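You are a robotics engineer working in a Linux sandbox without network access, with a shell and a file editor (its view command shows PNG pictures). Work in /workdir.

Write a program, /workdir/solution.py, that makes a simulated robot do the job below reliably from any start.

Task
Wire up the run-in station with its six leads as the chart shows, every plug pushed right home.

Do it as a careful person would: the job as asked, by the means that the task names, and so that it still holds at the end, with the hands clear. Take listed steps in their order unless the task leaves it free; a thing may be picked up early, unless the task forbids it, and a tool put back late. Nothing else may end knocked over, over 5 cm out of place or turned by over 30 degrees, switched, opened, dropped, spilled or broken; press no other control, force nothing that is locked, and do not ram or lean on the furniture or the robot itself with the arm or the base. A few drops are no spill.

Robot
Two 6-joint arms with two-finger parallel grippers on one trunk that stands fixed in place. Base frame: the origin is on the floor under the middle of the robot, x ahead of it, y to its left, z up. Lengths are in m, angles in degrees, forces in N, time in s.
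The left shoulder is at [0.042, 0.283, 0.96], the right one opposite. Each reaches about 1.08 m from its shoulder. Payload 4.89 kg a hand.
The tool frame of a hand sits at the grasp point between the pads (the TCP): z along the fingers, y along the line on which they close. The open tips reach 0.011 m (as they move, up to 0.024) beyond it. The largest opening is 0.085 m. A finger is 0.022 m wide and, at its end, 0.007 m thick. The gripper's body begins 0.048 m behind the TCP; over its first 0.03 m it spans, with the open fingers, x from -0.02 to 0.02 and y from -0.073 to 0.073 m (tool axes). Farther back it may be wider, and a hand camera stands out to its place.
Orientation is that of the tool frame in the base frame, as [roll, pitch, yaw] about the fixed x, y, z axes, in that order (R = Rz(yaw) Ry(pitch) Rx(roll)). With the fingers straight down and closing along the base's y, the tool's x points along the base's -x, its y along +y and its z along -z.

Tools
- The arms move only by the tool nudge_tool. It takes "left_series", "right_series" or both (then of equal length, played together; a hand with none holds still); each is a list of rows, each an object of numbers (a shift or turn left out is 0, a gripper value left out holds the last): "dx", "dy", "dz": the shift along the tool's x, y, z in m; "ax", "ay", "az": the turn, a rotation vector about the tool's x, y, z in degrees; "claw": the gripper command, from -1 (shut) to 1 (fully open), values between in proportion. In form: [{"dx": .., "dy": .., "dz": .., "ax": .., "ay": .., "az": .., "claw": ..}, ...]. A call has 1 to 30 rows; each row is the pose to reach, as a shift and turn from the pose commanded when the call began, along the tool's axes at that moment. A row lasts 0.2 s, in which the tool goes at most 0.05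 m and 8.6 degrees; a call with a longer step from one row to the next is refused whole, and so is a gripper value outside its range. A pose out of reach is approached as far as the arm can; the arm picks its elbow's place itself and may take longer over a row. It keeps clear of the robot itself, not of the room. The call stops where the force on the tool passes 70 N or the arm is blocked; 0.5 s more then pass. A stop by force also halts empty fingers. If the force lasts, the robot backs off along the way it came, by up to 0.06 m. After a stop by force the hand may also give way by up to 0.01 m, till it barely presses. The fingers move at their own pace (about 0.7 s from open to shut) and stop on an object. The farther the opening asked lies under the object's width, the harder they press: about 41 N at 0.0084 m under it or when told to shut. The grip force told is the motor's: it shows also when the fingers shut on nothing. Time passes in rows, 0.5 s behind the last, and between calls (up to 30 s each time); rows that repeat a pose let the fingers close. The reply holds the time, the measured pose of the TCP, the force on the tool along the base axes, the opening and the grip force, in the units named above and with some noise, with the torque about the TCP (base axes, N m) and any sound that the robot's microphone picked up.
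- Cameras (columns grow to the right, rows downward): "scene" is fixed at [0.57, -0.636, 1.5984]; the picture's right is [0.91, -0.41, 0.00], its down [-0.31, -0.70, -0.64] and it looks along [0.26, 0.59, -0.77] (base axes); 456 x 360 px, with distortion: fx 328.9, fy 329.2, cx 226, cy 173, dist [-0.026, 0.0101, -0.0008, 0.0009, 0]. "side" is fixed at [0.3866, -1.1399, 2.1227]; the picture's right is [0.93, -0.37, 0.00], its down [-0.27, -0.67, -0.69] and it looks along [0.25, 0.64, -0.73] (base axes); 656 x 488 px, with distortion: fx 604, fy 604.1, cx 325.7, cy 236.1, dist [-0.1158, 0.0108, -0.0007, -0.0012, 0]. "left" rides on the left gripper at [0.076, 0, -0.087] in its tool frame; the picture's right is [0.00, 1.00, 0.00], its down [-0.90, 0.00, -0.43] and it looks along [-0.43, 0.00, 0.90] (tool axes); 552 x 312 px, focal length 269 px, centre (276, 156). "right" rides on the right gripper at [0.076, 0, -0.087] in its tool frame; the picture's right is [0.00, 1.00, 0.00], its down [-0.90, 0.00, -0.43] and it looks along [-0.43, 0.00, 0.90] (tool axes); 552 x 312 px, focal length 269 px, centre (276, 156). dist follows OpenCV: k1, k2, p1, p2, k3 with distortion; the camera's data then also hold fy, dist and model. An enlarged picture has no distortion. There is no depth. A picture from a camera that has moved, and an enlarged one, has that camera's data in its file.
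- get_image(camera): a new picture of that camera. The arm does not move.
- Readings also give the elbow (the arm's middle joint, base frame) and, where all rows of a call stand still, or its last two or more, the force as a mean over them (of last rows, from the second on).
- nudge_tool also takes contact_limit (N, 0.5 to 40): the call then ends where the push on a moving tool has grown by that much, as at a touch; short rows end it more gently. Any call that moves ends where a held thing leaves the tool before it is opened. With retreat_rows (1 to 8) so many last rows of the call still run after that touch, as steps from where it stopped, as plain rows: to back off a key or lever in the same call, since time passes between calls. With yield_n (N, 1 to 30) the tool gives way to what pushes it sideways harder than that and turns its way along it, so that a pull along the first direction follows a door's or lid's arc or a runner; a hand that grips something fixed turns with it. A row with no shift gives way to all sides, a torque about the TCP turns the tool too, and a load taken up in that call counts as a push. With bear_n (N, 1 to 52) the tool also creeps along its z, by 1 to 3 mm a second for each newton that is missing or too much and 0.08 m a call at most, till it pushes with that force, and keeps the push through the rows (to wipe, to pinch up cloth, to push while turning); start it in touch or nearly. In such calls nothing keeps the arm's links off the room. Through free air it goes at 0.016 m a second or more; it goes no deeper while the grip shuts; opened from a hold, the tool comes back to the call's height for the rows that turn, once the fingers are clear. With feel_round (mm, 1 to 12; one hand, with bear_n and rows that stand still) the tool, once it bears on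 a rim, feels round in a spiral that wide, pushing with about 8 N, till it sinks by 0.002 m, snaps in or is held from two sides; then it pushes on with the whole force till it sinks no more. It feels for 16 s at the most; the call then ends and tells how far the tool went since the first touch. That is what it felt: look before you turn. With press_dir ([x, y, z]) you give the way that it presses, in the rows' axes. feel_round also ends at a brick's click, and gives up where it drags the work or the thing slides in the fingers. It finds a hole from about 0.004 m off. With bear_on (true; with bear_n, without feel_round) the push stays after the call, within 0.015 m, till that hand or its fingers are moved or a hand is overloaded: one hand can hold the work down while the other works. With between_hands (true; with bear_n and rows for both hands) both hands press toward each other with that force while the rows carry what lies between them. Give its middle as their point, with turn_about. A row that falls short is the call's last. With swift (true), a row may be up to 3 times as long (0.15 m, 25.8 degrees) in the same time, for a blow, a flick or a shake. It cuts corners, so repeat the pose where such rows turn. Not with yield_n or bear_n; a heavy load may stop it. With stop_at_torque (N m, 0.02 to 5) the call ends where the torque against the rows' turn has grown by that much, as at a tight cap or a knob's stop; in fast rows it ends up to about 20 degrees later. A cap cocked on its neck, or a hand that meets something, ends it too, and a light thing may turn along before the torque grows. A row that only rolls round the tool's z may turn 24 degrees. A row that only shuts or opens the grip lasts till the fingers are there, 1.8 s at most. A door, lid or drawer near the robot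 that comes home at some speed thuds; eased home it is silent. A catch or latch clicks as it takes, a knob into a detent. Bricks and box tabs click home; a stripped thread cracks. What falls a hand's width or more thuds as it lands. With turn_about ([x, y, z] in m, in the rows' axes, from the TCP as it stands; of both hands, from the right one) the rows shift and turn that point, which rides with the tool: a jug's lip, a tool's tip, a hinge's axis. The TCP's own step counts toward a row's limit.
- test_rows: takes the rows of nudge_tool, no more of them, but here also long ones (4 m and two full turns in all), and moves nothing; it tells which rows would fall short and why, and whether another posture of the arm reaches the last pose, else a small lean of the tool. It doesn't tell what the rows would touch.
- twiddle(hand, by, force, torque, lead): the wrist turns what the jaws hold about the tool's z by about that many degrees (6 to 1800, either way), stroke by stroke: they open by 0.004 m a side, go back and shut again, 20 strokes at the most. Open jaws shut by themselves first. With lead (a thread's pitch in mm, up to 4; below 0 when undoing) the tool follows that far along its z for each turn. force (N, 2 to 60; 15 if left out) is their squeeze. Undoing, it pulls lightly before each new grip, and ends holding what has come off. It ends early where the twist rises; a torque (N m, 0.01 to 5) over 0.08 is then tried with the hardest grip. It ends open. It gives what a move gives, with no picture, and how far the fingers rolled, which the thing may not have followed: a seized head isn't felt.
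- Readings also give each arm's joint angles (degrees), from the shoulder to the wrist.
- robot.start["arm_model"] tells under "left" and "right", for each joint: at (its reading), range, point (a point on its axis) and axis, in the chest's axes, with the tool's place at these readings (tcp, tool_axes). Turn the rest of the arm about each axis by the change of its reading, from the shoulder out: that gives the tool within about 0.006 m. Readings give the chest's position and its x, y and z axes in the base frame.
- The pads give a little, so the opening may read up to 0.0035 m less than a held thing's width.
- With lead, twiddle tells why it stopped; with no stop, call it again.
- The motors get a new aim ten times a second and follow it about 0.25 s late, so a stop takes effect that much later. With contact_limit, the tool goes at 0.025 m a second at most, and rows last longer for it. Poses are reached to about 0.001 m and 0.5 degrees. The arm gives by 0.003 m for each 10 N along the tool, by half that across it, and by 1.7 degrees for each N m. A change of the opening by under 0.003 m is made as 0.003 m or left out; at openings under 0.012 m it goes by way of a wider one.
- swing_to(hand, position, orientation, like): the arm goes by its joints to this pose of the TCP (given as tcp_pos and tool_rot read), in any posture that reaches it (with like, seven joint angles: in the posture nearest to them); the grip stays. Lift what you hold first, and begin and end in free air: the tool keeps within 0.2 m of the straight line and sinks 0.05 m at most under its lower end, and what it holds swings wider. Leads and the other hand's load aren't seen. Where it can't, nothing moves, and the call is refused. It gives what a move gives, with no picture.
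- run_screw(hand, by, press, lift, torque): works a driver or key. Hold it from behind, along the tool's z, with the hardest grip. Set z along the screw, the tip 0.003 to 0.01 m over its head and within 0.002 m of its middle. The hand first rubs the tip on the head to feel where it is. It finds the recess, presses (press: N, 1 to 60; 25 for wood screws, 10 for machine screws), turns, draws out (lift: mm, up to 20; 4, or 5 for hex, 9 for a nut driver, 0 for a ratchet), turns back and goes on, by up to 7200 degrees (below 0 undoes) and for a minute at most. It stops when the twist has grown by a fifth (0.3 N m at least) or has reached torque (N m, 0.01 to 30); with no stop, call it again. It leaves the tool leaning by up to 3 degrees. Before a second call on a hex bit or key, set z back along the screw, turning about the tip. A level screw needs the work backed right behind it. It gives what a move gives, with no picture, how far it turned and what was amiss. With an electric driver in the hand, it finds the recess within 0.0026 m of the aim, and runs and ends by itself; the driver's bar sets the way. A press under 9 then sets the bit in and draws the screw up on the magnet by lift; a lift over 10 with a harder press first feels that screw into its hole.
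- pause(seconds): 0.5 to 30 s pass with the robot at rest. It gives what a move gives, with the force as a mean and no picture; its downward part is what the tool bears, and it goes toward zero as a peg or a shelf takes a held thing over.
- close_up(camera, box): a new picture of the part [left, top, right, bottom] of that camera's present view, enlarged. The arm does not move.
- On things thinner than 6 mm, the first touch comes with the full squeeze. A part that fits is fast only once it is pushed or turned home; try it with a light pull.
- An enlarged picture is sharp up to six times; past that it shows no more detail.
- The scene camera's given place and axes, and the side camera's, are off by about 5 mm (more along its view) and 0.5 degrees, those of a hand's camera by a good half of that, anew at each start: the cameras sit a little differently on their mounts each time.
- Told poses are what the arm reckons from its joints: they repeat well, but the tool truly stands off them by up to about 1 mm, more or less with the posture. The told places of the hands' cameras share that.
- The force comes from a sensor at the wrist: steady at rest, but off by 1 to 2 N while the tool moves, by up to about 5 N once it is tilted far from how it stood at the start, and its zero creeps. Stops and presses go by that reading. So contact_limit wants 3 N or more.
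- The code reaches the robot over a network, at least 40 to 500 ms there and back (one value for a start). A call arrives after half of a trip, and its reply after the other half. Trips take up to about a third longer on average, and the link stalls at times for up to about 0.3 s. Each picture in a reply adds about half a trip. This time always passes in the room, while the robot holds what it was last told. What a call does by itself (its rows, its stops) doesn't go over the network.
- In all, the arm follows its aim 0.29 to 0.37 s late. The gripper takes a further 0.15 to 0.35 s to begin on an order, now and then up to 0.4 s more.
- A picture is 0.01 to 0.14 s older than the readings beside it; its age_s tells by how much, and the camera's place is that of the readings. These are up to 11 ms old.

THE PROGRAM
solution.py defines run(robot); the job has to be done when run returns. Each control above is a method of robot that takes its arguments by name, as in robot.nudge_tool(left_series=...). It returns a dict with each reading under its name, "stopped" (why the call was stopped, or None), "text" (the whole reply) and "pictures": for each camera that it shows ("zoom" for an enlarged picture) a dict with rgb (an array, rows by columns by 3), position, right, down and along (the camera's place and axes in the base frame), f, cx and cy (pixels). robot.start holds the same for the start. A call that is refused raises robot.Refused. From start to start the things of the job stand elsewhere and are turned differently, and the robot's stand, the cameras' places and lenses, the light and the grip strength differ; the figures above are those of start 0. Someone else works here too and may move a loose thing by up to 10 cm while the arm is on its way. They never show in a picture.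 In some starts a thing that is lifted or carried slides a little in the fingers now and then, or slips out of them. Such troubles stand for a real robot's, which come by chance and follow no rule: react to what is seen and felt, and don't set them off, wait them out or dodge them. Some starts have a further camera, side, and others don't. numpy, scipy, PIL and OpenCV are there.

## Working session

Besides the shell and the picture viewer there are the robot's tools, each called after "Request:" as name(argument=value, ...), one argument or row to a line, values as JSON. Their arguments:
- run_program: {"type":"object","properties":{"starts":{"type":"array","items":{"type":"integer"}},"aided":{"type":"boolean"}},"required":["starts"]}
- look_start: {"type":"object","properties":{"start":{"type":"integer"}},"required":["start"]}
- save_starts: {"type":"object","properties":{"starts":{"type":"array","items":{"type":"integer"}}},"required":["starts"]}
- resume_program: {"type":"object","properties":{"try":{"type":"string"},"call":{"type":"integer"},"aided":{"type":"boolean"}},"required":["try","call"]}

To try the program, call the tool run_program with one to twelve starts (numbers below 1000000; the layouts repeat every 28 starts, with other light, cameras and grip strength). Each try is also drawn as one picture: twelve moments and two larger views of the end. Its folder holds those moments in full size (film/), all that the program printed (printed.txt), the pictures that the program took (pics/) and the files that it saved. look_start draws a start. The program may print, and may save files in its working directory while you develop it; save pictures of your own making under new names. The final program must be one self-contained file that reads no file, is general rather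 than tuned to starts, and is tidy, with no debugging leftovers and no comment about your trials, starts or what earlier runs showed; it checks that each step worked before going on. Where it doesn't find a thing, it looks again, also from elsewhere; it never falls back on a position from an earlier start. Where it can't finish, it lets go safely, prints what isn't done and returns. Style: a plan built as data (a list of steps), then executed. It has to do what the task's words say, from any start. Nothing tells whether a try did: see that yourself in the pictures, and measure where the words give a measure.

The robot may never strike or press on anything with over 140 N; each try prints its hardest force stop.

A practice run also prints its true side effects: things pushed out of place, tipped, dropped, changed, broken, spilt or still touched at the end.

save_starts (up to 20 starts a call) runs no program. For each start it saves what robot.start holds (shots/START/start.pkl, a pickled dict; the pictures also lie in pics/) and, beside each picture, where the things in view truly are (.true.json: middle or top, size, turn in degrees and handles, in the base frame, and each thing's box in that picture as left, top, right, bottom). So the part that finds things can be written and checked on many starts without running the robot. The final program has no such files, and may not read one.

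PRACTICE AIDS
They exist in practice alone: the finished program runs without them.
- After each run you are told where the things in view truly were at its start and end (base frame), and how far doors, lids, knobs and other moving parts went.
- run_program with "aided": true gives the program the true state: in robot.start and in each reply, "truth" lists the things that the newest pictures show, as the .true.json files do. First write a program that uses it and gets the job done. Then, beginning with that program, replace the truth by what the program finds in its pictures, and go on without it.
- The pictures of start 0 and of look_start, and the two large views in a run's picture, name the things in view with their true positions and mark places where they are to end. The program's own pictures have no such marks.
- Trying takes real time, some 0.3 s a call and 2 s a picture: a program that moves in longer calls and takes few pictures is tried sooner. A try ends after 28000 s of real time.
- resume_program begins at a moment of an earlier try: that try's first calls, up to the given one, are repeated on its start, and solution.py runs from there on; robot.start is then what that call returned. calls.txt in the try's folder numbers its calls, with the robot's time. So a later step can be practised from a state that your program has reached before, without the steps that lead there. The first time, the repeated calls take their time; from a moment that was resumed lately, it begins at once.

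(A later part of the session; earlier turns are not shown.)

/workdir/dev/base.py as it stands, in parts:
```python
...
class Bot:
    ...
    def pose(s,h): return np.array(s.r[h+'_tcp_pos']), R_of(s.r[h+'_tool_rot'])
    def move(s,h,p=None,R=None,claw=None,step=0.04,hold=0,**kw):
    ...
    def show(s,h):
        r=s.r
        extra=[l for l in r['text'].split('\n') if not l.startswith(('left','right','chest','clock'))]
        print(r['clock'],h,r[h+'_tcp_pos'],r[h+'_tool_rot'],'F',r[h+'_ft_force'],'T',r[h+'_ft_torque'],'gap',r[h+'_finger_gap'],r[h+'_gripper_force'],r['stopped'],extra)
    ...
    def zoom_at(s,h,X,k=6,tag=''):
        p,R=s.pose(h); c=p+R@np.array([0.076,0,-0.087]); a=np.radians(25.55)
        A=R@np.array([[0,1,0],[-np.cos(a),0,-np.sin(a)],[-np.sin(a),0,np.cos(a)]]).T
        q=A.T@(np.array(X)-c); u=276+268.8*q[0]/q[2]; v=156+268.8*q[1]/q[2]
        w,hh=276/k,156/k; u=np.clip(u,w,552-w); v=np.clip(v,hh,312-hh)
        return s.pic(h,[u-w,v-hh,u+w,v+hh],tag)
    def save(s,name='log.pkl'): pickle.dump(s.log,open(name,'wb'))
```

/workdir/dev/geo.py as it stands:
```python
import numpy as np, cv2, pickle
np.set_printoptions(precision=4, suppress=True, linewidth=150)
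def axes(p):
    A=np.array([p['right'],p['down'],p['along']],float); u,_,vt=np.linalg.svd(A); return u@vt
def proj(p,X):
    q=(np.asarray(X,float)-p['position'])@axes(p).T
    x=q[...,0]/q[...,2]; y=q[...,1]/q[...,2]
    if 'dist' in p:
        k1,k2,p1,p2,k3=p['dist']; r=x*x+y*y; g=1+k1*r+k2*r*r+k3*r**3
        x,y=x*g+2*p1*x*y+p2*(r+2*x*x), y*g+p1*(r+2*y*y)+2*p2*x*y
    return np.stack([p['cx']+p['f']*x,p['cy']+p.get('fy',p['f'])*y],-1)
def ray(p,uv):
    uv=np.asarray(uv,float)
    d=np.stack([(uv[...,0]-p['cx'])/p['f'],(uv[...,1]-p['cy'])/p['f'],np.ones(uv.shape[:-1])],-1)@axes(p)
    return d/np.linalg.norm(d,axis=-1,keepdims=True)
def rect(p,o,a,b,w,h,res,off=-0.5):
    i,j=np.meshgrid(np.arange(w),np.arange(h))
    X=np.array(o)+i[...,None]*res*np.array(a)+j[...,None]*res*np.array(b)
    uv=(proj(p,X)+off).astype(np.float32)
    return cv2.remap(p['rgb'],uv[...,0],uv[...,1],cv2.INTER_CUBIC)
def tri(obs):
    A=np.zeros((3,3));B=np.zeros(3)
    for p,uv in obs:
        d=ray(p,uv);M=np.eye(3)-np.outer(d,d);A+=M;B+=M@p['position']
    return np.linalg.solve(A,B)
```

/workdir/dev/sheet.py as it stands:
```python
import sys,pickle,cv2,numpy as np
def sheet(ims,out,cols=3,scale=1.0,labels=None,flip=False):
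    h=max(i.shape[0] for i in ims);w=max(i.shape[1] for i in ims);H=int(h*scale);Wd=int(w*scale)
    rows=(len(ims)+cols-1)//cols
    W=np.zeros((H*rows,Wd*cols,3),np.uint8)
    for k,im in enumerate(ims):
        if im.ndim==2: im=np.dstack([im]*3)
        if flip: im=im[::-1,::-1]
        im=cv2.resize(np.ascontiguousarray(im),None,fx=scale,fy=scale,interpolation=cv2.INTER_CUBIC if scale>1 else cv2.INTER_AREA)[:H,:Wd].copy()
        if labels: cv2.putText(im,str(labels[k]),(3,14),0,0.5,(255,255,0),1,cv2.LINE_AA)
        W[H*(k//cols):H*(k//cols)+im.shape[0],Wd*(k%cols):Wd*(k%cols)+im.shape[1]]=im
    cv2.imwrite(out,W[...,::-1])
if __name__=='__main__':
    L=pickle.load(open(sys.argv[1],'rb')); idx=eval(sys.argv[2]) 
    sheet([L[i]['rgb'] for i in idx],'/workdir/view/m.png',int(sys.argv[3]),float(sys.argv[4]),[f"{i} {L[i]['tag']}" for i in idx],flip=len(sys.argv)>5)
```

View /workdir/view/m.png

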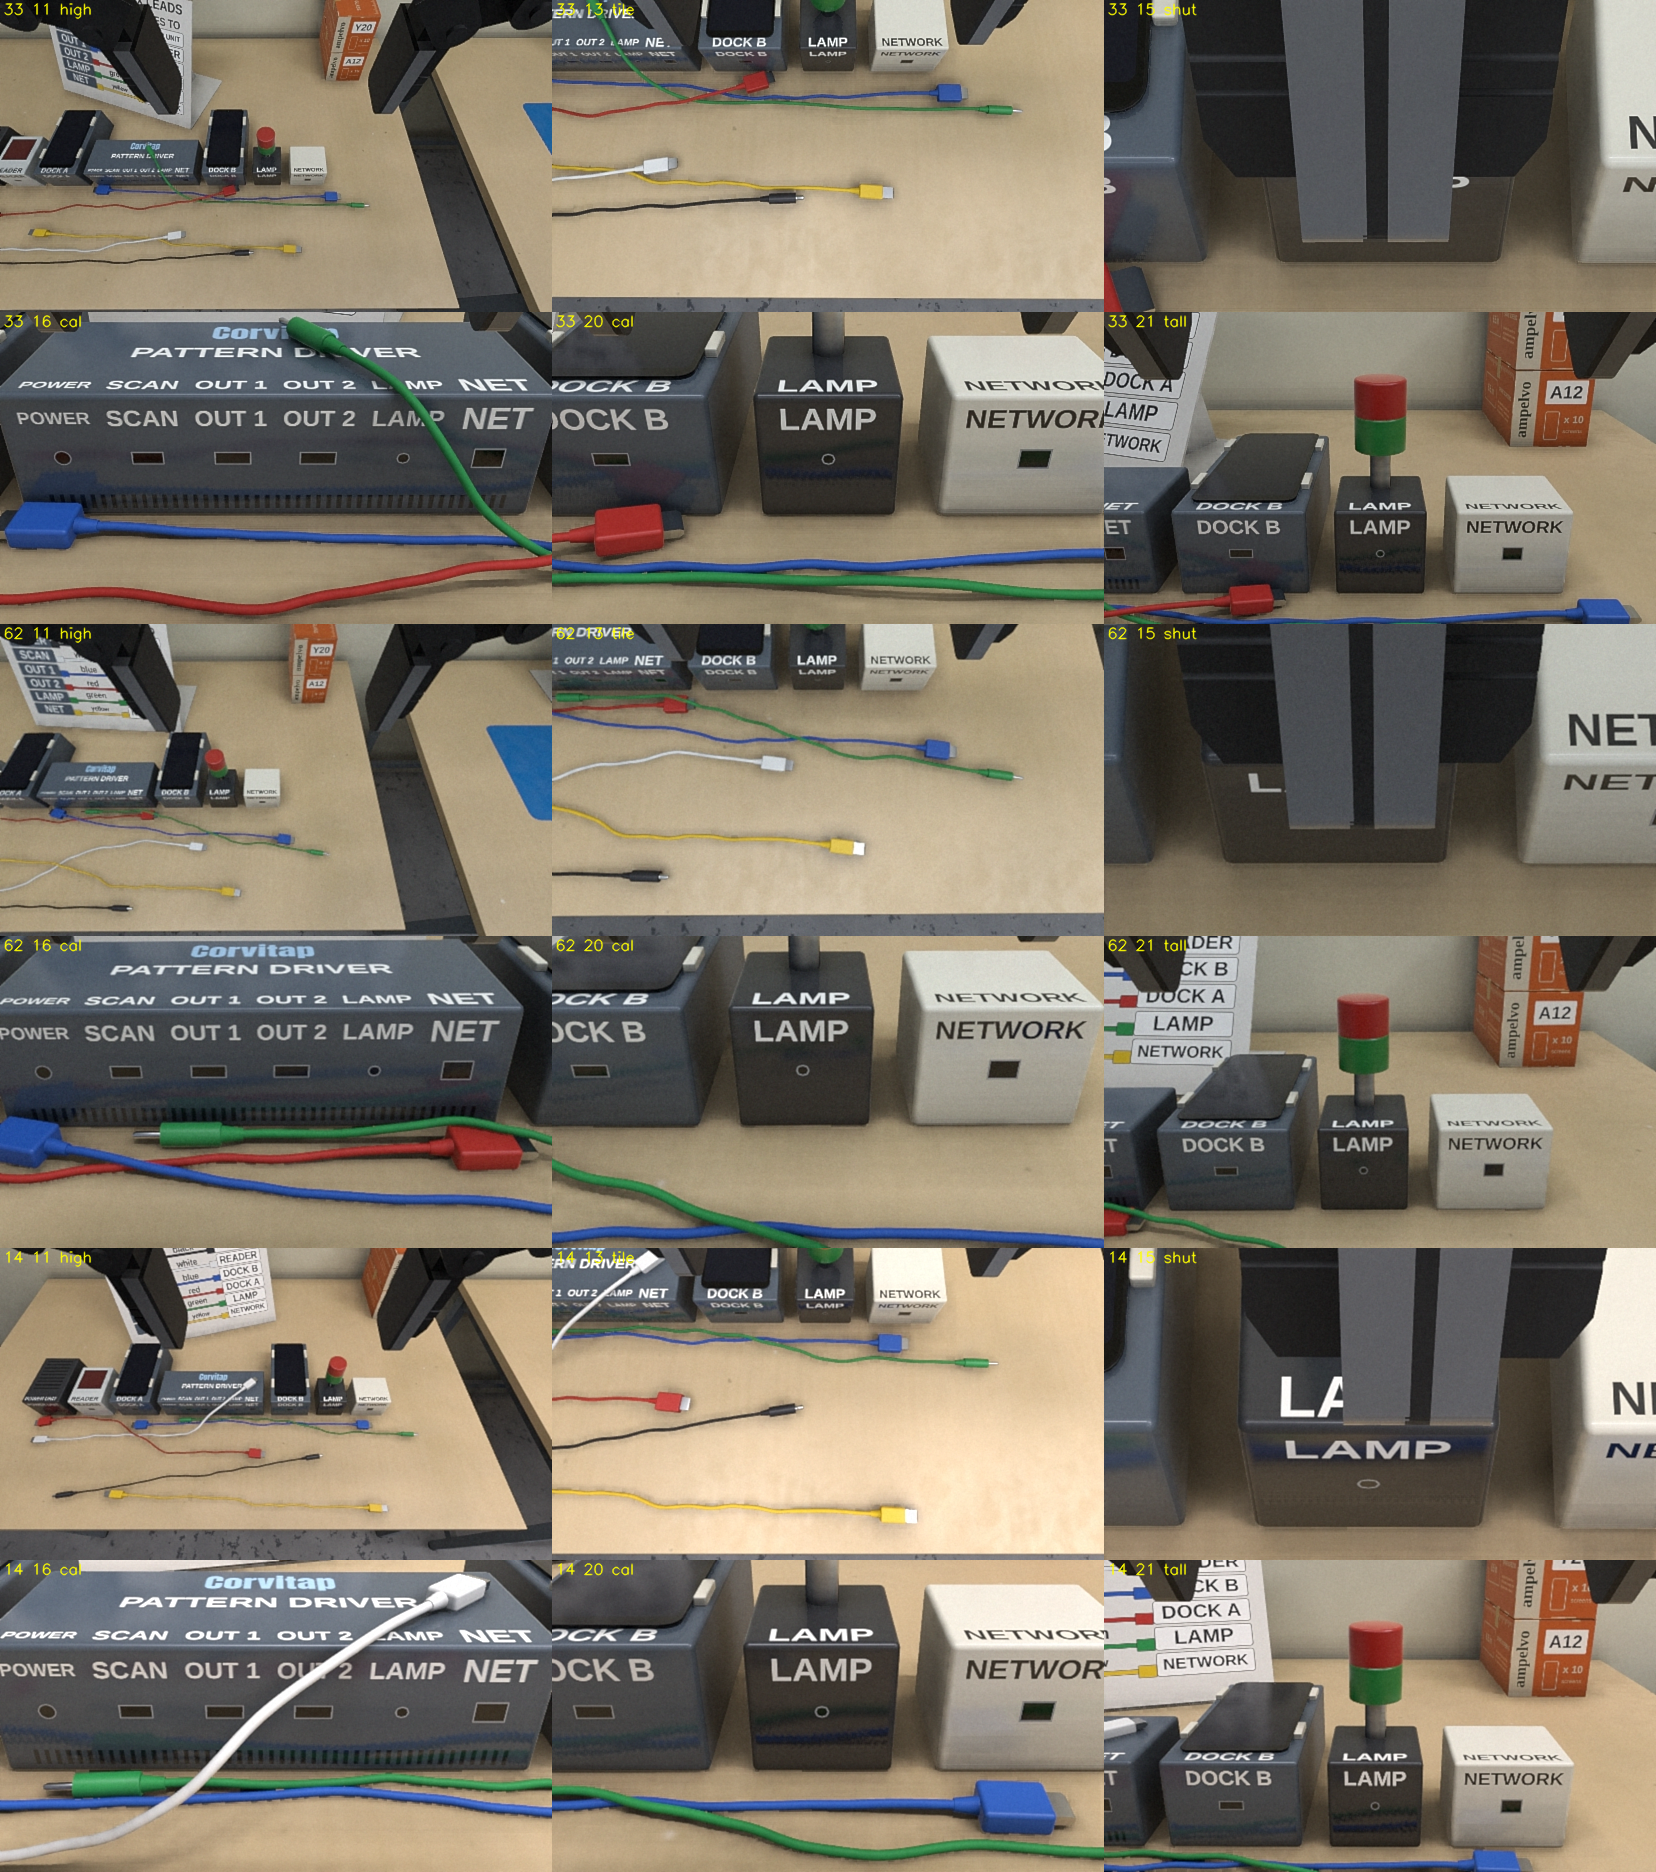

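```bash
cd /workdir && cat > dev/t2.py <<'E'
import pickle,sys,numpy as np,cv2
sys.path.insert(0,'dev')
from geo import *
from sheet import sheet
L=pickle.load(open('runs/007_start0/log.pkl','rb')) if False else None
L=pickle.load(open('runs/010_start0/log.pkl','rb'))
print(L[5].keys(), L[5]['f'],L[5]['cx'],L[5]['cy'],L[5]['box'],L[0]['f'],L[0]['cx'],L[0]['cy'],L[0]['position'],L[0]['right'],L[0]['down'],L[0]['along'])
print(L[5]['state'])
ims=[]
for i,(y0,y1) in ((5,(0.08,-0.18)),(16,(0.08,-0.18)),(9,(0.38,0.12)),(20,(-0.2,-0.46))):
    ims.append(rect(L[i],[0.8885,y0,0.772+0.016],[0,-1,0],[0,0,-1],1625,200,0.00016))
cv2.imwrite('view/m.png',np.vstack(ims)[...,::-1])
E
python dev/t2.py
```

```text
dict_keys(['position', 'right', 'down', 'along', 'f', 'cx', 'cy', 'age_s', 'rgb', 'cam', 'box', 'tag', 'truth', 'state']) 537.7 276.8 206.8 [np.float64(137.6085236487512), np.float64(52.55366788363966), np.float64(413.6085236487512), np.float64(208.55366788363966)] 268.8 276.0 156.0 [0.5765 0.2999 1.3295] [-0.0026  1.      0.0006] [0.8593 0.0019 0.5114] [ 0.5114  0.0018 -0.8593]
{'stopped': None, 'clock': 19.1, 'left_tcp_pos': [0.8105, -0.0548, 0.8813], 'left_tool_rot': [-180.0, 35.0, -179.9], 'left_ft_force': [0.6, 1.5, 0.1], 'left_ft_torque': [-0.17, 0.1, -0.03], 'left_finger_gap': 0.0851, 'left_gripper_force': 0.0, 'left_joint angles': [27.9, 52.3, 0.0, 67.2, 151.2, 105.6, 23.5], 'left_elbow': [0.354, 0.2569, 1.2202], 'right_tcp_pos': [0.4994, -0.5003, 1.1504], 'right_tool_rot': [179.9, 0.0, -180.0], 'right_ft_force': [0.2, 0.0, 0.4], 'right_ft_torque': [0.0, 0.05, 0.01], 'right_finger_gap': 0.0851, 'right_gripper_force': 0.1, 'right_joint angles': [-27.8, -8.8, 0.0, 97.0, 88.1, 89.9, -27.8], 'right_elbow': [0.0051, -0.3832, 1.3799], "left joints allow a turn about the tool's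 z of": [190.0, -150.0], 'chest position': [-0.0, 0.0001, 0.96], 'chest axes': [[1.0, -0.0001, 0.0], [0.0001, 1.0, -0.0001], [0.0, 0.0001, 1.0]]}
```

View /workdir/view/m.png

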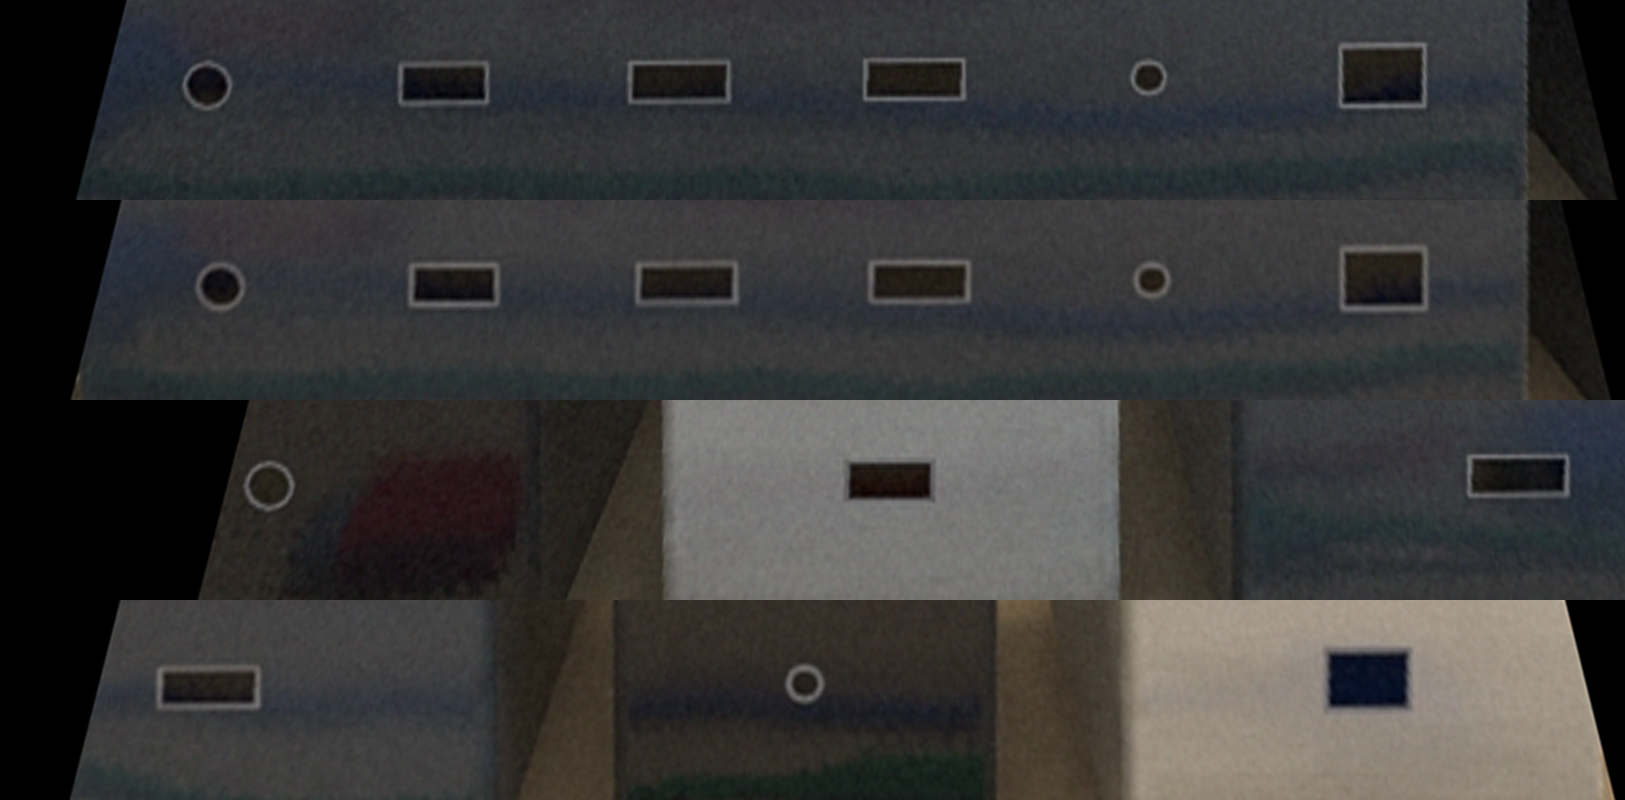

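```bash
cd /workdir && cat > dev/ba.py <<'E'
import pickle,sys,numpy as np,cv2
sys.path.insert(0,'dev')
from geo import *
from sheet import sheet
from scipy.optimize import least_squares
from scipy.spatial.transform import Rotation as Rot
RIM={'black':(7.1,7.1,1),'white':(13.8,6.3,0),'blue':(15.8,6.3,0),'red':(15.8,6.3,0),'green':(5.1,5.1,1),'yellow':(13.4,9.7,0)}
S=[('black',.095,0),('white',.057,0),('blue',.019,0),('red',-.019,0),('green',-.057,0),('yellow',-.095,0),('black',.388,0),('white',.287,1),('red',.186,0),('blue',-.182,0),('green',-.278,0),('yellow',-.368,1)]
def templ(c,light,res):
    w,h,rd=RIM[c]; nx,ny=int((w/2+2)/res),int((h/2+2)/res)
    x,y=np.meshgrid(np.arange(-nx,nx+1)*res,np.arange(-ny,ny+1)*res)
    d=np.hypot(x,y)-w/2 if rd else np.maximum(abs(x)-w/2,abs(y)-h/2)
    t=np.interp(d,[-.3-res/2,-.3+res/2,.3-res/2,.3+res/2],[.15,.65,.65,1] if light else [.15,1,1,.35])
    return cv2.GaussianBlur(t.astype(np.float32),(0,0),.25/res)
def find(p,X,ax,c,light,span=12,res=.2):
    T=templ(c,light,res); n=int(span/res); w,h=T.shape[1]+2*n,T.shape[0]+2*n
    a=-ax[:,1];b=-ax[:,2]; o=X-a*res*1e-3*(w-1)/2-b*res*1e-3*(h-1)/2
    im=rect(p,o,a,b,w,h,res*1e-3).astype(np.float32).mean(2)
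    m=cv2.matchTemplate(im,T,cv2.TM_CCOEFF_NORMED); j,i=np.unravel_index(m.argmax(),m.shape)
    if min(i,j)==0 or max(i,j)==2*n: return None,0
    di=.5*(m[j,i-1]-m[j,i+1])/(m[j,i-1]-2*m[j,i]+m[j,i+1]); dj=.5*(m[j-1,i]-m[j+1,i])/(m[j-1,i]-2*m[j,i]+m[j+1,i])
    return proj(p,X+(a*(i+di-n)+b*(j+dj-n))*res*1e-3),m[j,i]
P=pickle.load(open('dev/coarse.pkl','rb'))
obs=[];runs=(0,33,62,14);init=[]
for r,s in enumerate(runs):
    L=pickle.load(open(f'runs/010_start{s}/log.pkl','rb')); yaw,o=P[s%28]; ax=Rot.from_euler('z',yaw,degrees=True).as_matrix()
    init.append([o[0],o[1],0.74,np.radians(yaw)])
    for k,p in enumerate(L):
        if p['tag'] not in('cal','tall'): continue
        out=[]
        for j,(c,u,light) in enumerate(S):
            X=np.array([o[0],o[1],.772])+ax[:,1]*u; uv=proj(p,X)
            if not(5<uv[0]<547 and 20<uv[1]<292): continue
            uv,sc=find(p,X,ax,c,light,14)
            out.append(f'{j}:{sc:.2f}')
            if sc>.6: obs.append((r,int(p['cam']=='right'),{a:b for a,b in p.items() if a!='rgb'},j,uv,k))
        print(s,k,' '.join(out))
pickle.dump((obs,init),open('dev/obs.pkl','wb'))
E
python dev/ba.py
```

```text
0 5 0:0.94 1:0.91 2:0.93 3:0.95 4:0.94 5:0.91
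0 6 0:0.92 1:0.92 2:0.94 3:0.95 4:0.93 5:0.93
0 7 0:0.00 1:0.83 2:0.85 3:0.86 4:0.92 5:0.83
0 8 0:0.92 1:0.93 8:0.91
0 9 6:0.90 7:0.99 8:0.95
0 10 0:0.90 6:0.88 7:0.99 8:0.93
0 16 0:0.94 1:0.94 2:0.93 3:0.95 4:0.94 5:0.93
0 17 0:0.85 1:0.89 2:0.90 3:0.91 4:0.93 5:0.92
0 18 0:0.93 1:0.90 2:0.90 3:0.91 4:0.90 5:0.88
0 19 4:0.94 5:0.92 9:0.93
0 20 9:0.91 10:0.87 11:0.99
0 21 5:0.26 9:0.87 10:0.80 11:0.98
33 5 0:0.90 1:0.86 2:0.88 3:0.88 4:0.92 5:0.87
33 6 0:0.89 1:0.89 2:0.88 3:0.87 4:0.92 5:0.67 9:0.84
33 7 0:0.87 1:0.86 2:0.84 3:0.83 4:0.91 5:0.82
33 8 0:0.87 1:0.87 8:0.87
33 9 6:0.80 7:0.96 8:0.86
33 10 0:0.90 6:0.85 7:0.98 8:0.92
33 16 0:0.95 1:0.93 2:0.95 3:0.95 4:0.97 5:0.96
33 17 0:0.92 1:0.94 2:0.95 3:0.95 4:0.94 5:0.96
33 18 0:0.92 1:0.94 2:0.92 3:0.92 4:0.94 5:0.92
33 19 4:0.64 5:0.97 9:0.95
33 20 9:0.95 10:0.93 11:0.99
33 21 5:0.81 9:0.96 10:0.88 11:0.98
62 5 0:0.91 1:0.89 2:0.89 3:0.89 4:0.89 5:0.93
62 6 0:0.93 1:0.92 2:0.89 3:0.87 4:0.88 5:0.87
62 7 0:0.81 1:0.81 2:0.81 3:0.81 4:0.88 5:0.85
62 8 0:0.93 1:0.94 8:0.91
62 9 6:0.79 7:0.97 8:0.91
62 10 0:0.82 6:0.72 7:0.97 8:0.86
62 16 0:0.89 1:0.86 2:0.86 3:0.86 4:0.00 5:0.00
62 17 0:0.86 1:0.86 2:0.83 3:0.83 4:0.91 5:0.87
62 18 0:0.00 1:0.00 2:0.00 3:0.39 4:0.00 5:0.37
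62 19 4:0.92 5:0.88 9:0.84
62 20 9:0.84 10:0.87 11:0.97
62 21 5:0.34 9:0.85 10:0.79 11:0.98
14 5 0:0.88 1:0.83 2:0.87 3:0.84 4:0.89 5:0.77
14 6 0:0.88 1:0.83 2:0.84 3:0.30 4:0.87 5:0.82
14 7 0:0.84 1:0.77 2:0.78 3:0.54 4:0.87 5:0.70
14 8 0:0.84 1:0.83 8:0.84
14 9 6:0.82 7:0.99 8:0.86
14 10 0:0.89 6:0.83 7:0.99 8:0.91
14 16 0:0.92 1:0.88 2:0.87 3:0.89 4:0.91 5:0.85
14 17 0:0.90 1:0.90 2:0.28 3:0.91 4:0.91 5:0.84
14 18 0:0.88 1:0.84 2:0.83 3:0.27 4:0.89 5:0.80
14 19 4:0.90 5:0.80 9:0.88
14 20 9:0.88 10:0.90 11:0.99
14 21 5:0.28 9:0.90 10:0.80 11:0.98
```

```bash
cd /workdir && cat > dev/ba2.py <<'E'
import pickle,sys,numpy as np
sys.path.insert(0,'dev')
from geo import *
from scipy.optimize import least_squares
from scipy.spatial.transform import Rotation as Rot
obs,init=pickle.load(open('dev/obs.pkl','rb'))
U=np.array([.095,.057,.019,-.019,-.057,-.095,.388,.287,.186,-.182,-.278,-.368])
Ax=np.array([axes(o[2]) for o in obs]);Ps=np.array([o[2]['position'] for o in obs]);F=np.array([[o[2]['f'],o[2]['cx'],o[2]['cy']] for o in obs]);UV=np.array([o[4] for o in obs])
r=np.array([o[0] for o in obs]);h=np.array([o[1] for o in obs]);j=np.array([o[3] for o in obs])
def res(x,full=True):
    st=x[:32].reshape(8,4);mt=x[32:80].reshape(8,6);du=np.r_[np.zeros((6,3)),x[80:98].reshape(6,3)];pitch=x[98]
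    k=r*2+h; S=np.c_[np.zeros(12),U,np.full(12,.032)]+du; S[:6,1]*=1+pitch
    X=Rot.from_euler('z',st[k,3][:,None]).apply(S[j])+st[k,:3]
    q=np.einsum('nij,nj->ni',Ax,X-Ps)
    q=Rot.from_rotvec(mt[k,3:]).apply(q-mt[k,:3])
    e=(F[:,1:]+F[:,:1]*q[:,:2]/q[:,2:]-UV)/F[:,:1]*q[:,2:]*1e3
    return np.r_[e.ravel()/.15,mt[:,:3].ravel()/.004,mt[:,3:].ravel()/.007] if full else e
x0=np.r_[np.repeat(init,2,0).ravel(),np.zeros(48+19)]
s=least_squares(res,x0,loss='soft_l1',x_scale=1e-3);x=s.x
print('rms mm',res(x,False).std(0),abs(res(x,False)).max())
C=np.linalg.inv(s.jac.T@s.jac);sd=np.sqrt(np.diag(C))
print(x[:32].reshape(8,4)*[1e3,1e3,1e3,57.3]);print(sd[:4]*[1e3,1e3,1e3,57.3])
print(x[32:80].reshape(8,6)*[1e3,1e3,1e3,57.3,57.3,57.3]);print(sd[32:38]*[1e3,1e3,1e3,57.3,57.3,57.3])
print((x[80:98].reshape(6,3)+np.c_[np.zeros(6),U[6:],np.zeros(6)])*1e3,sd[80:83]*1e3,x[98],sd[98])
pickle.dump(x,open('dev/ba.pkl','wb'))
E
python dev/ba2.py
```

```text
rms mm [0.1246 0.0449] 0.566597318891472
[[ 888.9851  -49.0826  743.9765   -0.0219]
 [ 889.2692  -49.014   741.4222   -0.0172]
 [ 839.0932    0.7571  741.9706   -0.0717]
 [ 839.028     0.2488  741.6956    0.0349]
 [ 838.1785   99.7414  740.1812    0.0154]
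 [ 838.4197  101.5072  744.9176   -0.0044]
 [ 888.7598 -148.8257  742.1334    0.0443]
 [ 888.304  -150.2373  743.5419   -0.0104]]
[0.2026 0.3286 0.7291 0.0462]
[[-1.7574  2.5986 -2.3394 -0.3481  0.11   -0.3796]
 [-0.4168  0.7137 -3.2218 -0.2797  0.0788 -0.3304]
 [ 0.838   0.9264 -4.1258 -0.1715  0.1405 -0.347 ]
 [-0.6184  1.3493  0.886  -0.214  -0.1405 -0.0159]
 [ 1.2644 -0.5342  2.6213  0.1488 -0.3639 -0.2411]
 [ 0.0791  0.5017 -1.4228 -0.0184  0.1017 -0.1219]
 [ 2.7303  6.1432 -0.6335 -0.1004  0.0904 -0.0042]
 [ 2.8303 -2.6227  1.5989  0.2143  0.2128  0.2477]]
[0.3416 0.6003 0.435  0.0479 0.0417 0.0328]
[[   0.225   385.0585   -0.2507]
 [   0.1958  284.9002   -0.2019]
 [  -0.0861  182.9395    0.0238]
 [   0.1114 -183.0217   -0.111 ]
 [  -0.4014 -280.1254    0.2166]
 [  -0.144  -372.1159    0.0232]] [0.7477 0.32   0.4627] -0.00032507420765062083 0.00036009960805957595
```

```bash
cd /workdir && cat > dev/t2.py <<'E'
import pickle,sys,numpy as np,cv2
sys.path.insert(0,'dev')
from geo import *
from sheet import sheet
from scipy.spatial.transform import Rotation as Rot
x=pickle.load(open('dev/ba.pkl','rb'));mt=x[32:80].reshape(8,6)
ims=[]
for r,s in enumerate((0,33,62,14)):
  L=pickle.load(open(f'runs/010_start{s}/log.pkl','rb'))
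  for h,i in ((0,3),(1,14)):
    p=dict(L[i]); hand=p['cam']; st=p['state']
    R=Rot.from_euler('xyz',st[hand+'_tool_rot'],degrees=True).as_matrix(); t=np.array(st[hand+'_tcp_pos'])
    A=axes(p)@R; c=R.T@(p['position']-t); 
    if r==0: print(c,A,st[hand+'_finger_gap'])
    m=mt[2*r+h]; c=c+A.T@m[:3]; A=Rot.from_rotvec(m[3:]).as_matrix()@A
    p.update(position=c,right=A[0],down=A[1],along=A[2])
    im=rect(p,[0.011,-0.065,-0.04],[0,1,0],[0,0,1],650,300,0.0002); im=(255*(im/255.)**.6).astype(np.uint8)
    ims.append(im)
sheet(ims,'view/m.png',2,1.2)
E
python dev/t2.py
```

```text
[ 0.0761 -0.0006 -0.0864] [[-0.0004  1.     -0.001 ]
 [-0.9017 -0.0008 -0.4323]
 [-0.4323  0.0007  0.9017]] 0.0851
[ 0.076   0.0002 -0.0865] [[ 0.0004  1.     -0.0014]
 [-0.9018 -0.0003 -0.4321]
 [-0.4321  0.0015  0.9018]] 0.0851
```

View /workdir/view/m.png

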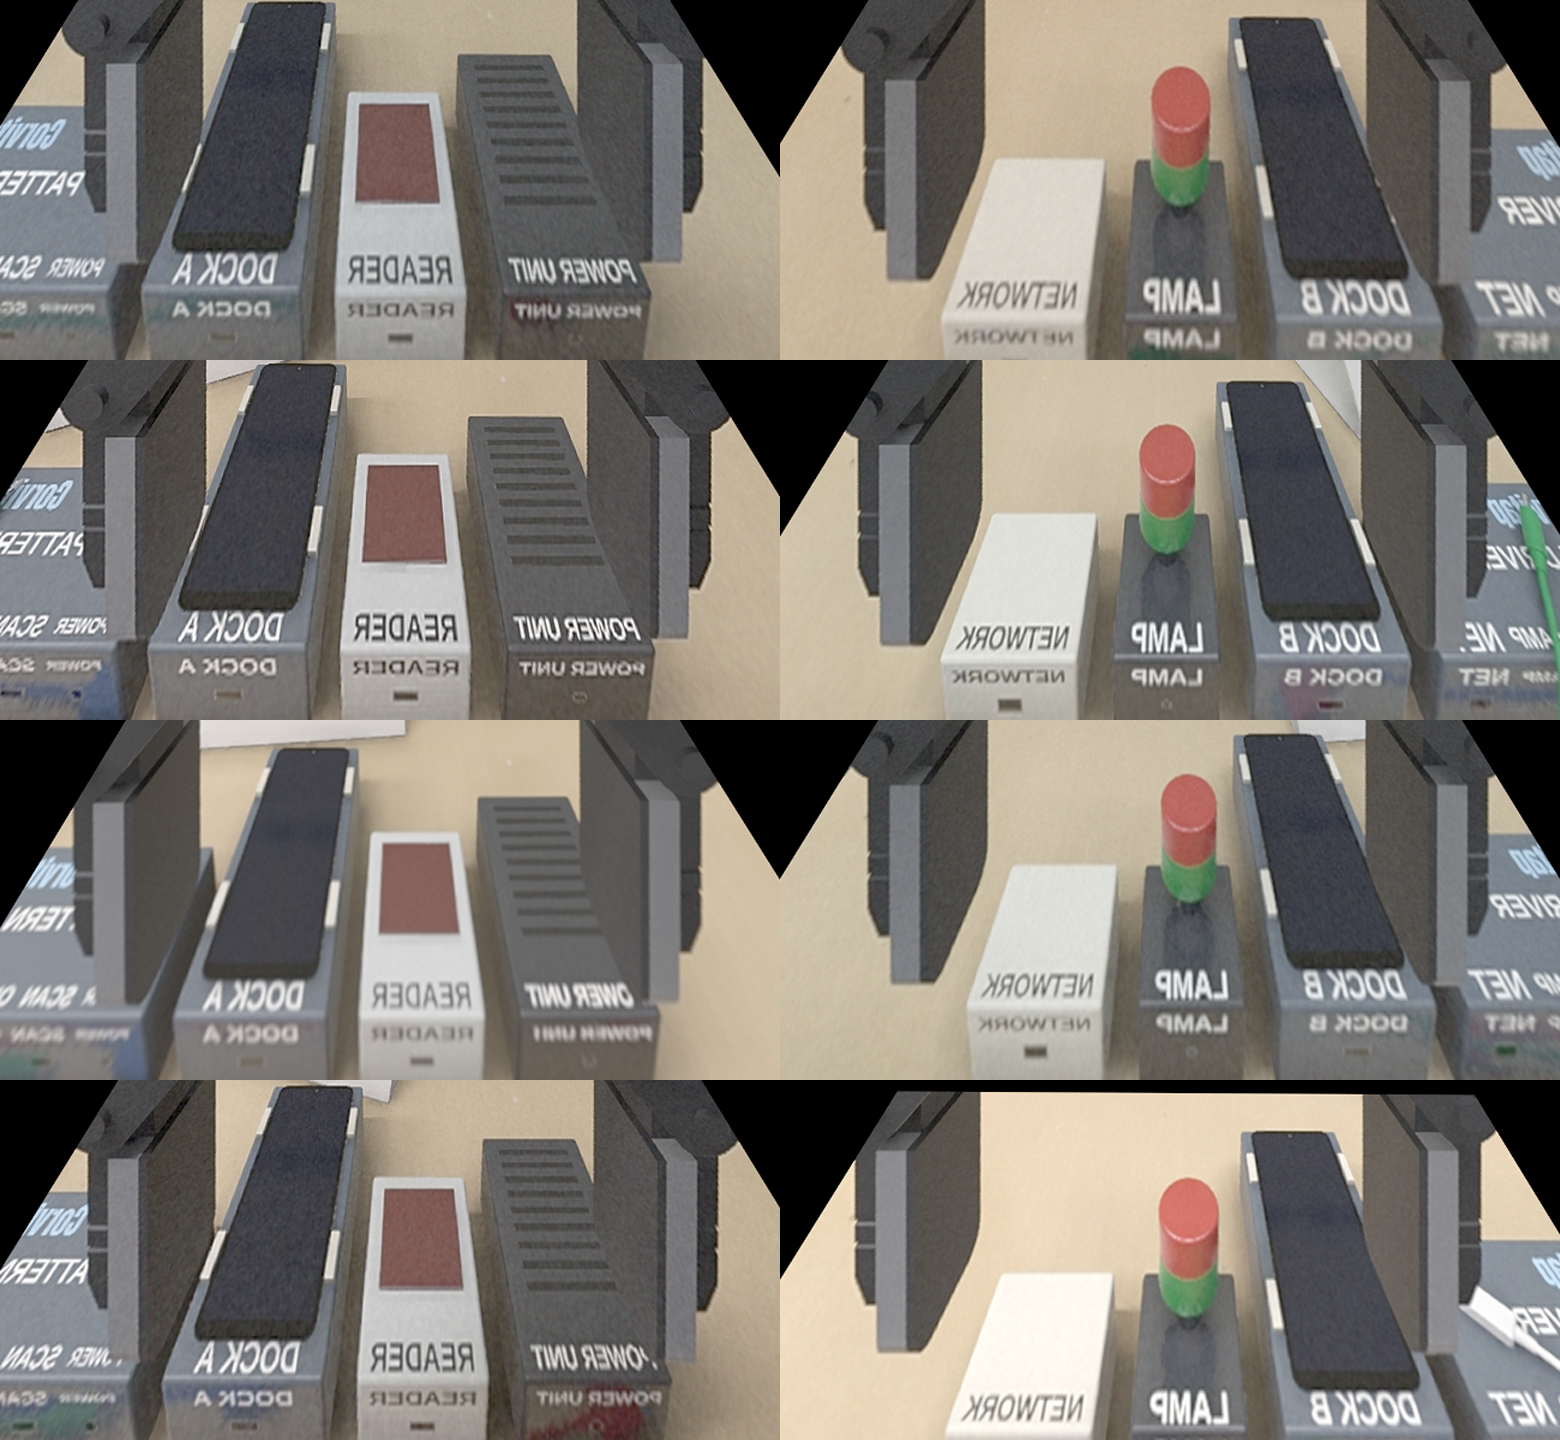

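```bash
cd /workdir && cat dev/e3.py && tail -22 runs/007_start0/printed.txt | cut -c1-220 && cat runs/005_start0/calls.txt | cut -c1-150
```

```text
def run(robot):
    b=Bot(robot); t0=time.time()
    def tr(p):
        print([ (t['centre'],t['yaw'],t['tilt'],t['foot_top_z']) for t in p['truth'] if t['name']=='red lead plug'])
    s=np.array([0.892,-0.066,0.772])
    p,R=b.pose('right')
    b.move('right',p+[0.008,-0.0037,0.0005],R,hold=2)
    tr(b.zoom_at('right',s+[-0.015,0,0],4,'front'))
    b.zoom_at('left',s+[-0.015,0,0],6,'side')
    for k in range(12):
        d=R.T@np.array([0.002,0,0]); row=dict(dx=d[0],dy=d[1],dz=d[2])
        b.r=robot.nudge_tool(right_series=[row]*3); b.show('right')
        if k in (3,7,11):
            tr(b.zoom_at('right',s+[-0.015,0,0],4,f'front{k}'))
            b.zoom_at('left',s+[-0.015,0,0],6,'side')
        if b.r['right_ft_force'][0]<-34: break
    tr(b.zoom_at('right',s+[-0.015,0,0],4,'end'))
    b.zoom_at('left',s+[-0.015,0,0],6,'side')
    for k in range(10):
        d=R.T@np.array([-0.002,0,0]); row=dict(dx=d[0],dy=d[1],dz=d[2])
        b.r=robot.nudge_tool(right_series=[row]*3); b.show('right')
    b.save()
    print('real',time.time()-t0)
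27.0 right [0.8598, -0.0687, 0.7941] [-180.0, 14.4, 179.9] F [-14.8, -2.3, 4.5] T [0.03, -0.01, -0.04] gap 0.0209 41.1 None []
28.3 right [0.861, -0.0689, 0.7942] [179.9, 14.2, 179.9] F [-18.1, -2.5, 4.7] T [0.07, 0.12, -0.02] gap 0.0209 40.0 None []
29.6 right [0.8615, -0.0689, 0.7943] [180.0, 14.0, 179.9] F [-22.3, -4.1, 5.7] T [0.04, 0.18, -0.06] gap 0.0209 40.6 None []
30.9 right [0.8622, -0.0689, 0.7945] [179.9, 13.8, 179.9] F [-26.1, -2.9, 6.5] T [0.05, 0.22, -0.05] gap 0.0209 40.6 None []
[([0.871, -0.069, 0.773], -90.0, 93, [0.766, 0.78])]
32.5 right [0.8657, -0.0689, 0.7939] [180.0, 13.8, 179.9] F [-22.0, -2.8, 5.6] T [-0.03, 0.28, -0.08] gap 0.0209 40.8 None ['heard: snap']
33.8 right [0.8664, -0.0689, 0.794] [-180.0, 13.6, 179.9] F [-25.0, -3.4, 6.3] T [0.0, 0.4, -0.07] gap 0.0209 40.9 None []
35.2 right [0.8666, -0.0689, 0.7941] [180.0, 13.2, -180.0] F [-32.1, -4.4, 8.0] T [-0.03, 0.48, -0.06] gap 0.0209 41.1 None []
36.5 right [0.8668, -0.0689, 0.7943] [-179.9, 12.8, 179.9] F [-39.2, -6.1, 8.6] T [-0.02, 0.62, -0.11] gap 0.0209 40.8 None []
[([0.874, -0.069, 0.773], -90.0, 94, [0.766, 0.78])]
[([0.874, -0.069, 0.773], -90.0, 94, [0.766, 0.78])]
38.4 right [0.8667, -0.0689, 0.7942] [-180.0, 13.1, 179.9] F [-31.7, -4.4, 7.6] T [-0.03, 0.57, -0.09] gap 0.0209 40.9 None []
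39.7 right [0.8666, -0.069, 0.7941] [180.0, 13.4, 179.9] F [-25.3, -3.2, 6.6] T [-0.02, 0.49, -0.06] gap 0.0209 41.0 None []
41.0 right [0.8665, -0.069, 0.7939] [-180.0, 13.6, 179.9] F [-18.1, -1.6, 5.3] T [-0.04, 0.42, -0.07] gap 0.0209 40.6 None []
42.3 right [0.8664, -0.069, 0.7939] [-180.0, 13.7, 179.9] F [-15.1, -1.8, 5.5] T [-0.06, 0.38, -0.06] gap 0.0209 40.3 None []
43.6 right [0.8663, -0.069, 0.7938] [180.0, 14.0, 179.9] F [-7.1, 0.0, 4.4] T [-0.05, 0.29, -0.03] gap 0.0209 40.6 None []
45.1 right [0.8662, -0.069, 0.7937] [179.8, 14.3, 179.9] F [-0.2, 0.8, 3.1] T [0.05, 0.21, 0.01] gap 0.0209 40.8 None []
46.4 right [0.866, -0.0691, 0.7937] [179.7, 14.7, 179.9] F [6.4, 2.1, 1.5] T [0.05, 0.06, 0.05] gap 0.0209 40.6 None []
47.7 right [0.866, -0.0691, 0.7937] [179.7, 14.8, 179.9] F [9.5, 1.8, 1.2] T [0.09, 0.05, 0.05] gap 0.0209 40.8 None []
49.0 right [0.8654, -0.0692, 0.7937] [179.7, 15.3, 179.9] F [15.5, 2.6, 0.1] T [0.11, -0.17, 0.08] gap 0.0213 40.9 None []
50.3 right [0.8647, -0.0694, 0.7937] [179.6, 15.7, 179.9] F [21.6, 3.5, -1.2] T [0.16, -0.36, 0.12] gap 0.0213 40.8 None []
real 44.406683683395386
1 3.5 s nudge_tool
2 3.6 s close_up
3 4.8 s nudge_tool
4 7.1 s nudge_tool
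5 8.0 s nudge_tool
6 8.1 s close_up
7 9.7 s nudge_tool
8 9.8 s close_up
9 10.9 s nudge_tool
10 14.8 s nudge_tool
11 15.0 s close_up
12 18.1 s nudge_tool
13 18.3 s get_image
14 18.4 s close_up
```

```bash
cd /workdir && cat > dev/e7.py <<'E'
def run(robot):
    b=Bot(robot); t0=time.time()
    def tr(p):
        print([ (t['centre'],t['yaw'],t['tilt'],t['foot_top_z']) for t in p['truth'] if t['name']=='red lead plug'][:1])
    s=np.array([0.892,-0.066,0.772])
    p,R=b.pose('right')
    good=p+[0.008,-0.0037,0.0005]
    for off in ([0,0.0022,0.0],[0,-0.002,-0.0025],[0,0.0,0.003]):
        print('OFFSET',off)
        b.move('right',good+off,R,hold=2)
        d=R.T@np.array([1.,0,0])
        b.r=robot.nudge_tool(right_series=[dict(dx=0.)]*5,bear_n=33,feel_round=5,press_dir=[float(v) for v in d]); b.show('right')
        tr(b.zoom_at('right',s+[-0.015,0,0],4,'end'))
        for k in range(3):
            q,Q=b.pose('right')
            b.move('right',q-[0.005,0,0],Q,hold=2)
        b.move('right',good,R,step=0.003,hold=2)
        tr(b.zoom_at('right',s+[-0.015,0,0],4,'out'))
    b.save()
    print('real',time.time()-t0)
E
cat dev/base.py dev/e7.py > solution.py
```

```text
(no output)
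```

Request:
resume_program(
  try="005_start0",
  call=14,
  aided=true,
)

```text
start 0: the program ran to its end; ended at 62 s after 24 calls; force stops 0; side effects: run red lead b is still touched; picture: runs/011_start0/film.png
truly, at the start (base frame, m): black station lead middle [0.689, 0.108, 0.743]; black lead plug middle [0.699, 0.373, 0.746], turned -2.0 degrees; black lead plug middle [0.678, -0.157, 0.746], turned 178.0 degrees; white station lead middle [0.78, 0.182, 0.742]; white lead plug middle [0.812, 0.446, 0.744], turned -7.0 degrees; white lead plug middle [0.747, -0.081, 0.744], turned 173.0 degrees; blue station lead middle [0.851, -0.172, 0.743]; blue lead plug middle [0.847, 0.094, 0.745], turned 1.0 degrees; blue lead plug middle [0.855, -0.437, 0.745], turned -179.0 degrees; red station lead middle [0.825, 0.058, 0.743]; red lead plug middle [0.859, 0.322, 0.745], turned -7.0 degrees; red lead plug middle [0.795, -0.206, 0.745], turned 173.0 degrees; green station lead middle [0.87, -0.087, 0.743]; green lead plug middle [0.862, 0.181, 0.745], turned 1.0 degrees; green lead plug middle [0.876, -0.354, 0.745], turned -179.0 degrees; yellow station lead middle [0.726, -0.096, 0.743]
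truly, at the end (base frame, m): black station lead middle [0.689, 0.108, 0.743]; black lead plug middle [0.699, 0.373, 0.746], turned -2.0 degrees; black lead plug middle [0.678, -0.157, 0.746], turned 178.0 degrees; white station lead middle [0.779, 0.182, 0.742]; white lead plug middle [0.747, -0.081, 0.744], turned 173.0 degrees; blue station lead middle [0.851, -0.172, 0.743]; blue lead plug middle [0.847, 0.094, 0.745], turned 1.0 degrees; blue lead plug middle [0.855, -0.437, 0.745], turned -179.0 degrees; red station lead middle [0.801, 0.095, 0.747]; red lead plug middle [0.861, -0.068, 0.772], turned -90.0 degrees; green station lead middle [0.87, -0.087, 0.743]; green lead plug middle [0.876, -0.354, 0.745], turned -179.0 degrees; yellow station lead middle [0.726, -0.096, 0.743]; yellow lead plug middle [0.693, -0.362, 0.746], turned 173.0 degrees; wiring chart middle [1.265, -0.011, 0.873], turned -86.0 degrees
], -90.0, 94, [0.764, 0.778])]
OFFSET [0, -0.002, -0.0025]
34.2 right [0.8549, -0.0711, 0.7905] [179.6, 15.1, 179.8] F [-0.7, -0.3, 0.8] T [0.06, -0.04, 0.01] gap 0.0209 40.5 None []
42.0 right [0.8704, -0.0694, 0.7961] [179.6, 6.1, -180.0] F [-2.2, -0.7, 2.7] T [0.06, -0.09, 0.02] gap 0.0209 41.1 stopped in row 5 (right hand): it sank and bears again, or is held from two sides; the commanded pose is now the measured one ['the right tool went since the first touch: [0.0128, 0.0017, 0.0058]', 'heard: snap', 'stopped in row 5 (right hand): it sank and bears again, or is held from two sides; the commanded pose is now the measured one']
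[([0.874, -0.069, 0.774], -90.0, 90, [0.768, 0.78])]
43.4 right [0.87, -0.0695, 0.7958] [179.4, 6.8, 180.0] F [12.7, 2.1, -1.1] T [0.08, -0.33, 0.06] gap 0.0209 40.7 None []
44.8 right [0.8608, -0.0699, 0.7961] [179.6, 6.0, -180.0] F [-1.5, 0.1, 2.1] T [-0.02, -0.04, -0.01] gap 0.0209 40.8 None ['heard: pop']
46.1 right [0.8555, -0.0691, 0.7959] [179.6, 6.0, -180.0] F [-0.5, -0.1, -0.1] T [0.03, -0.06, 0.0] gap 0.0209 40.7 None []
47.6 right [0.8547, -0.0699, 0.7928] [179.7, 14.7, -180.0] F [-0.8, -0.3, 0.5] T [0.08, -0.09, 0.02] gap 0.0209 41.0 None []
[([0.862, -0.07, 0.772], -90.0, 98, [0.763, 0.781])]
OFFSET [0, 0.0, 0.003]
49.1 right [0.8551, -0.0687, 0.7961] [179.9, 15.1, 179.5] F [-1.0, -0.1, 0.4] T [0.04, -0.11, -0.02] gap 0.0209 40.5 None []
55.8 right [0.8711, -0.0691, 0.7961] [-179.8, 5.8, -179.9] F [-6.2, -0.4, 1.4] T [0.02, -0.05, -0.01] gap 0.0209 41.0 stopped in row 5 (right hand): it sank and bears again, or is held from two sides; the commanded pose is now the measured one ['the right tool went since the first touch: [0.0128, 0.0, -0.0001]', 'heard: snap', 'stopped in row 5 (right hand): it sank and bears again, or is held from two sides; the commanded pose is now the measured one']
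[([0.874, -0.069, 0.774], -90.0, 90, [0.768, 0.78])]
57.3 right [0.8708, -0.0692, 0.7958] [-179.9, 6.6, -179.9] F [11.7, 2.0, -1.5] T [0.09, -0.28, 0.04] gap 0.0209 40.8 None []
58.6 right [0.8611, -0.0692, 0.7951] [-179.7, 5.9, -179.9] F [-0.3, -0.1, 0.2] T [0.02, -0.03, 0.0] gap 0.0209 41.0 None ['heard: pop']
59.9 right [0.8566, -0.0694, 0.7949] [-179.7, 5.9, -179.9] F [-0.2, -0.3, 0.5] T [0.05, -0.01, 0.01] gap 0.0209 41.0 None []
61.5 right [0.8542, -0.0684, 0.7935] [179.8, 14.9, 180.0] F [-0.8, -0.4, 0.7] T [0.08, -0.07, 0.01] gap 0.0209 40.8 None []
[([0.861, -0.068, 0.772], -90.0, 99, [0.763, 0.781])]
real 69.46642827987671
```

```bash
cd /workdir && head -9 runs/011_start0/printed.txt | cut -c1-330; cat runs/011_start0/calls.txt | head -22 | tail -9
```

```text
OFFSET [0, 0.0022, 0.0]
19.8 right [0.8543, -0.0675, 0.7924] [179.9, 14.9, 179.9] F [-0.8, -0.5, 0.6] T [0.1, -0.07, 0.02] gap 0.0209 40.7 None []
27.1 right [0.8689, -0.0692, 0.7976] [179.9, 7.9, 179.9] F [-3.2, -0.2, 2.0] T [0.04, -0.06, 0.0] gap 0.0209 41.0 stopped in row 5 (right hand): it sank and bears again, or is held from two sides; the commanded pose is now the measured one ['the right tool went since the first touch: [0.0117, -0.0028, 0.0046]', 'heard: snap', 's
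[([0.874, -0.069, 0.775], -90.0, 87, [0.768, 0.782])]
28.6 right [0.8685, -0.0693, 0.7972] [179.7, 8.7, 179.9] F [12.3, 2.3, 0.2] T [0.12, -0.42, 0.07] gap 0.0209 40.5 None []
29.9 right [0.8591, -0.069, 0.7972] [179.9, 7.8, 179.9] F [-0.3, -0.2, -0.1] T [0.04, -0.04, 0.0] gap 0.0209 40.7 None ['heard: pop']
31.2 right [0.8542, -0.0693, 0.7971] [179.9, 7.8, 179.9] F [-0.2, -0.3, 0.3] T [0.05, -0.03, 0.01] gap 0.0209 40.8 None []
32.7 right [0.854, -0.0695, 0.7929] [-179.9, 14.9, 179.9] F [-0.7, -0.2, 0.6] T [0.04, -0.07, 0.01] gap 0.0209 40.4 None []
[([0.862, -0.069, 0.771], -90.0, 94, [0.764, 0.778])]
14 18.4 s close_up
15 19.8 s nudge_tool
16 27.1 s nudge_tool
17 27.2 s close_up
18 28.6 s nudge_tool
19 29.9 s nudge_tool
20 31.2 s nudge_tool
21 32.7 s nudge_tool
22 32.8 s close_up
```

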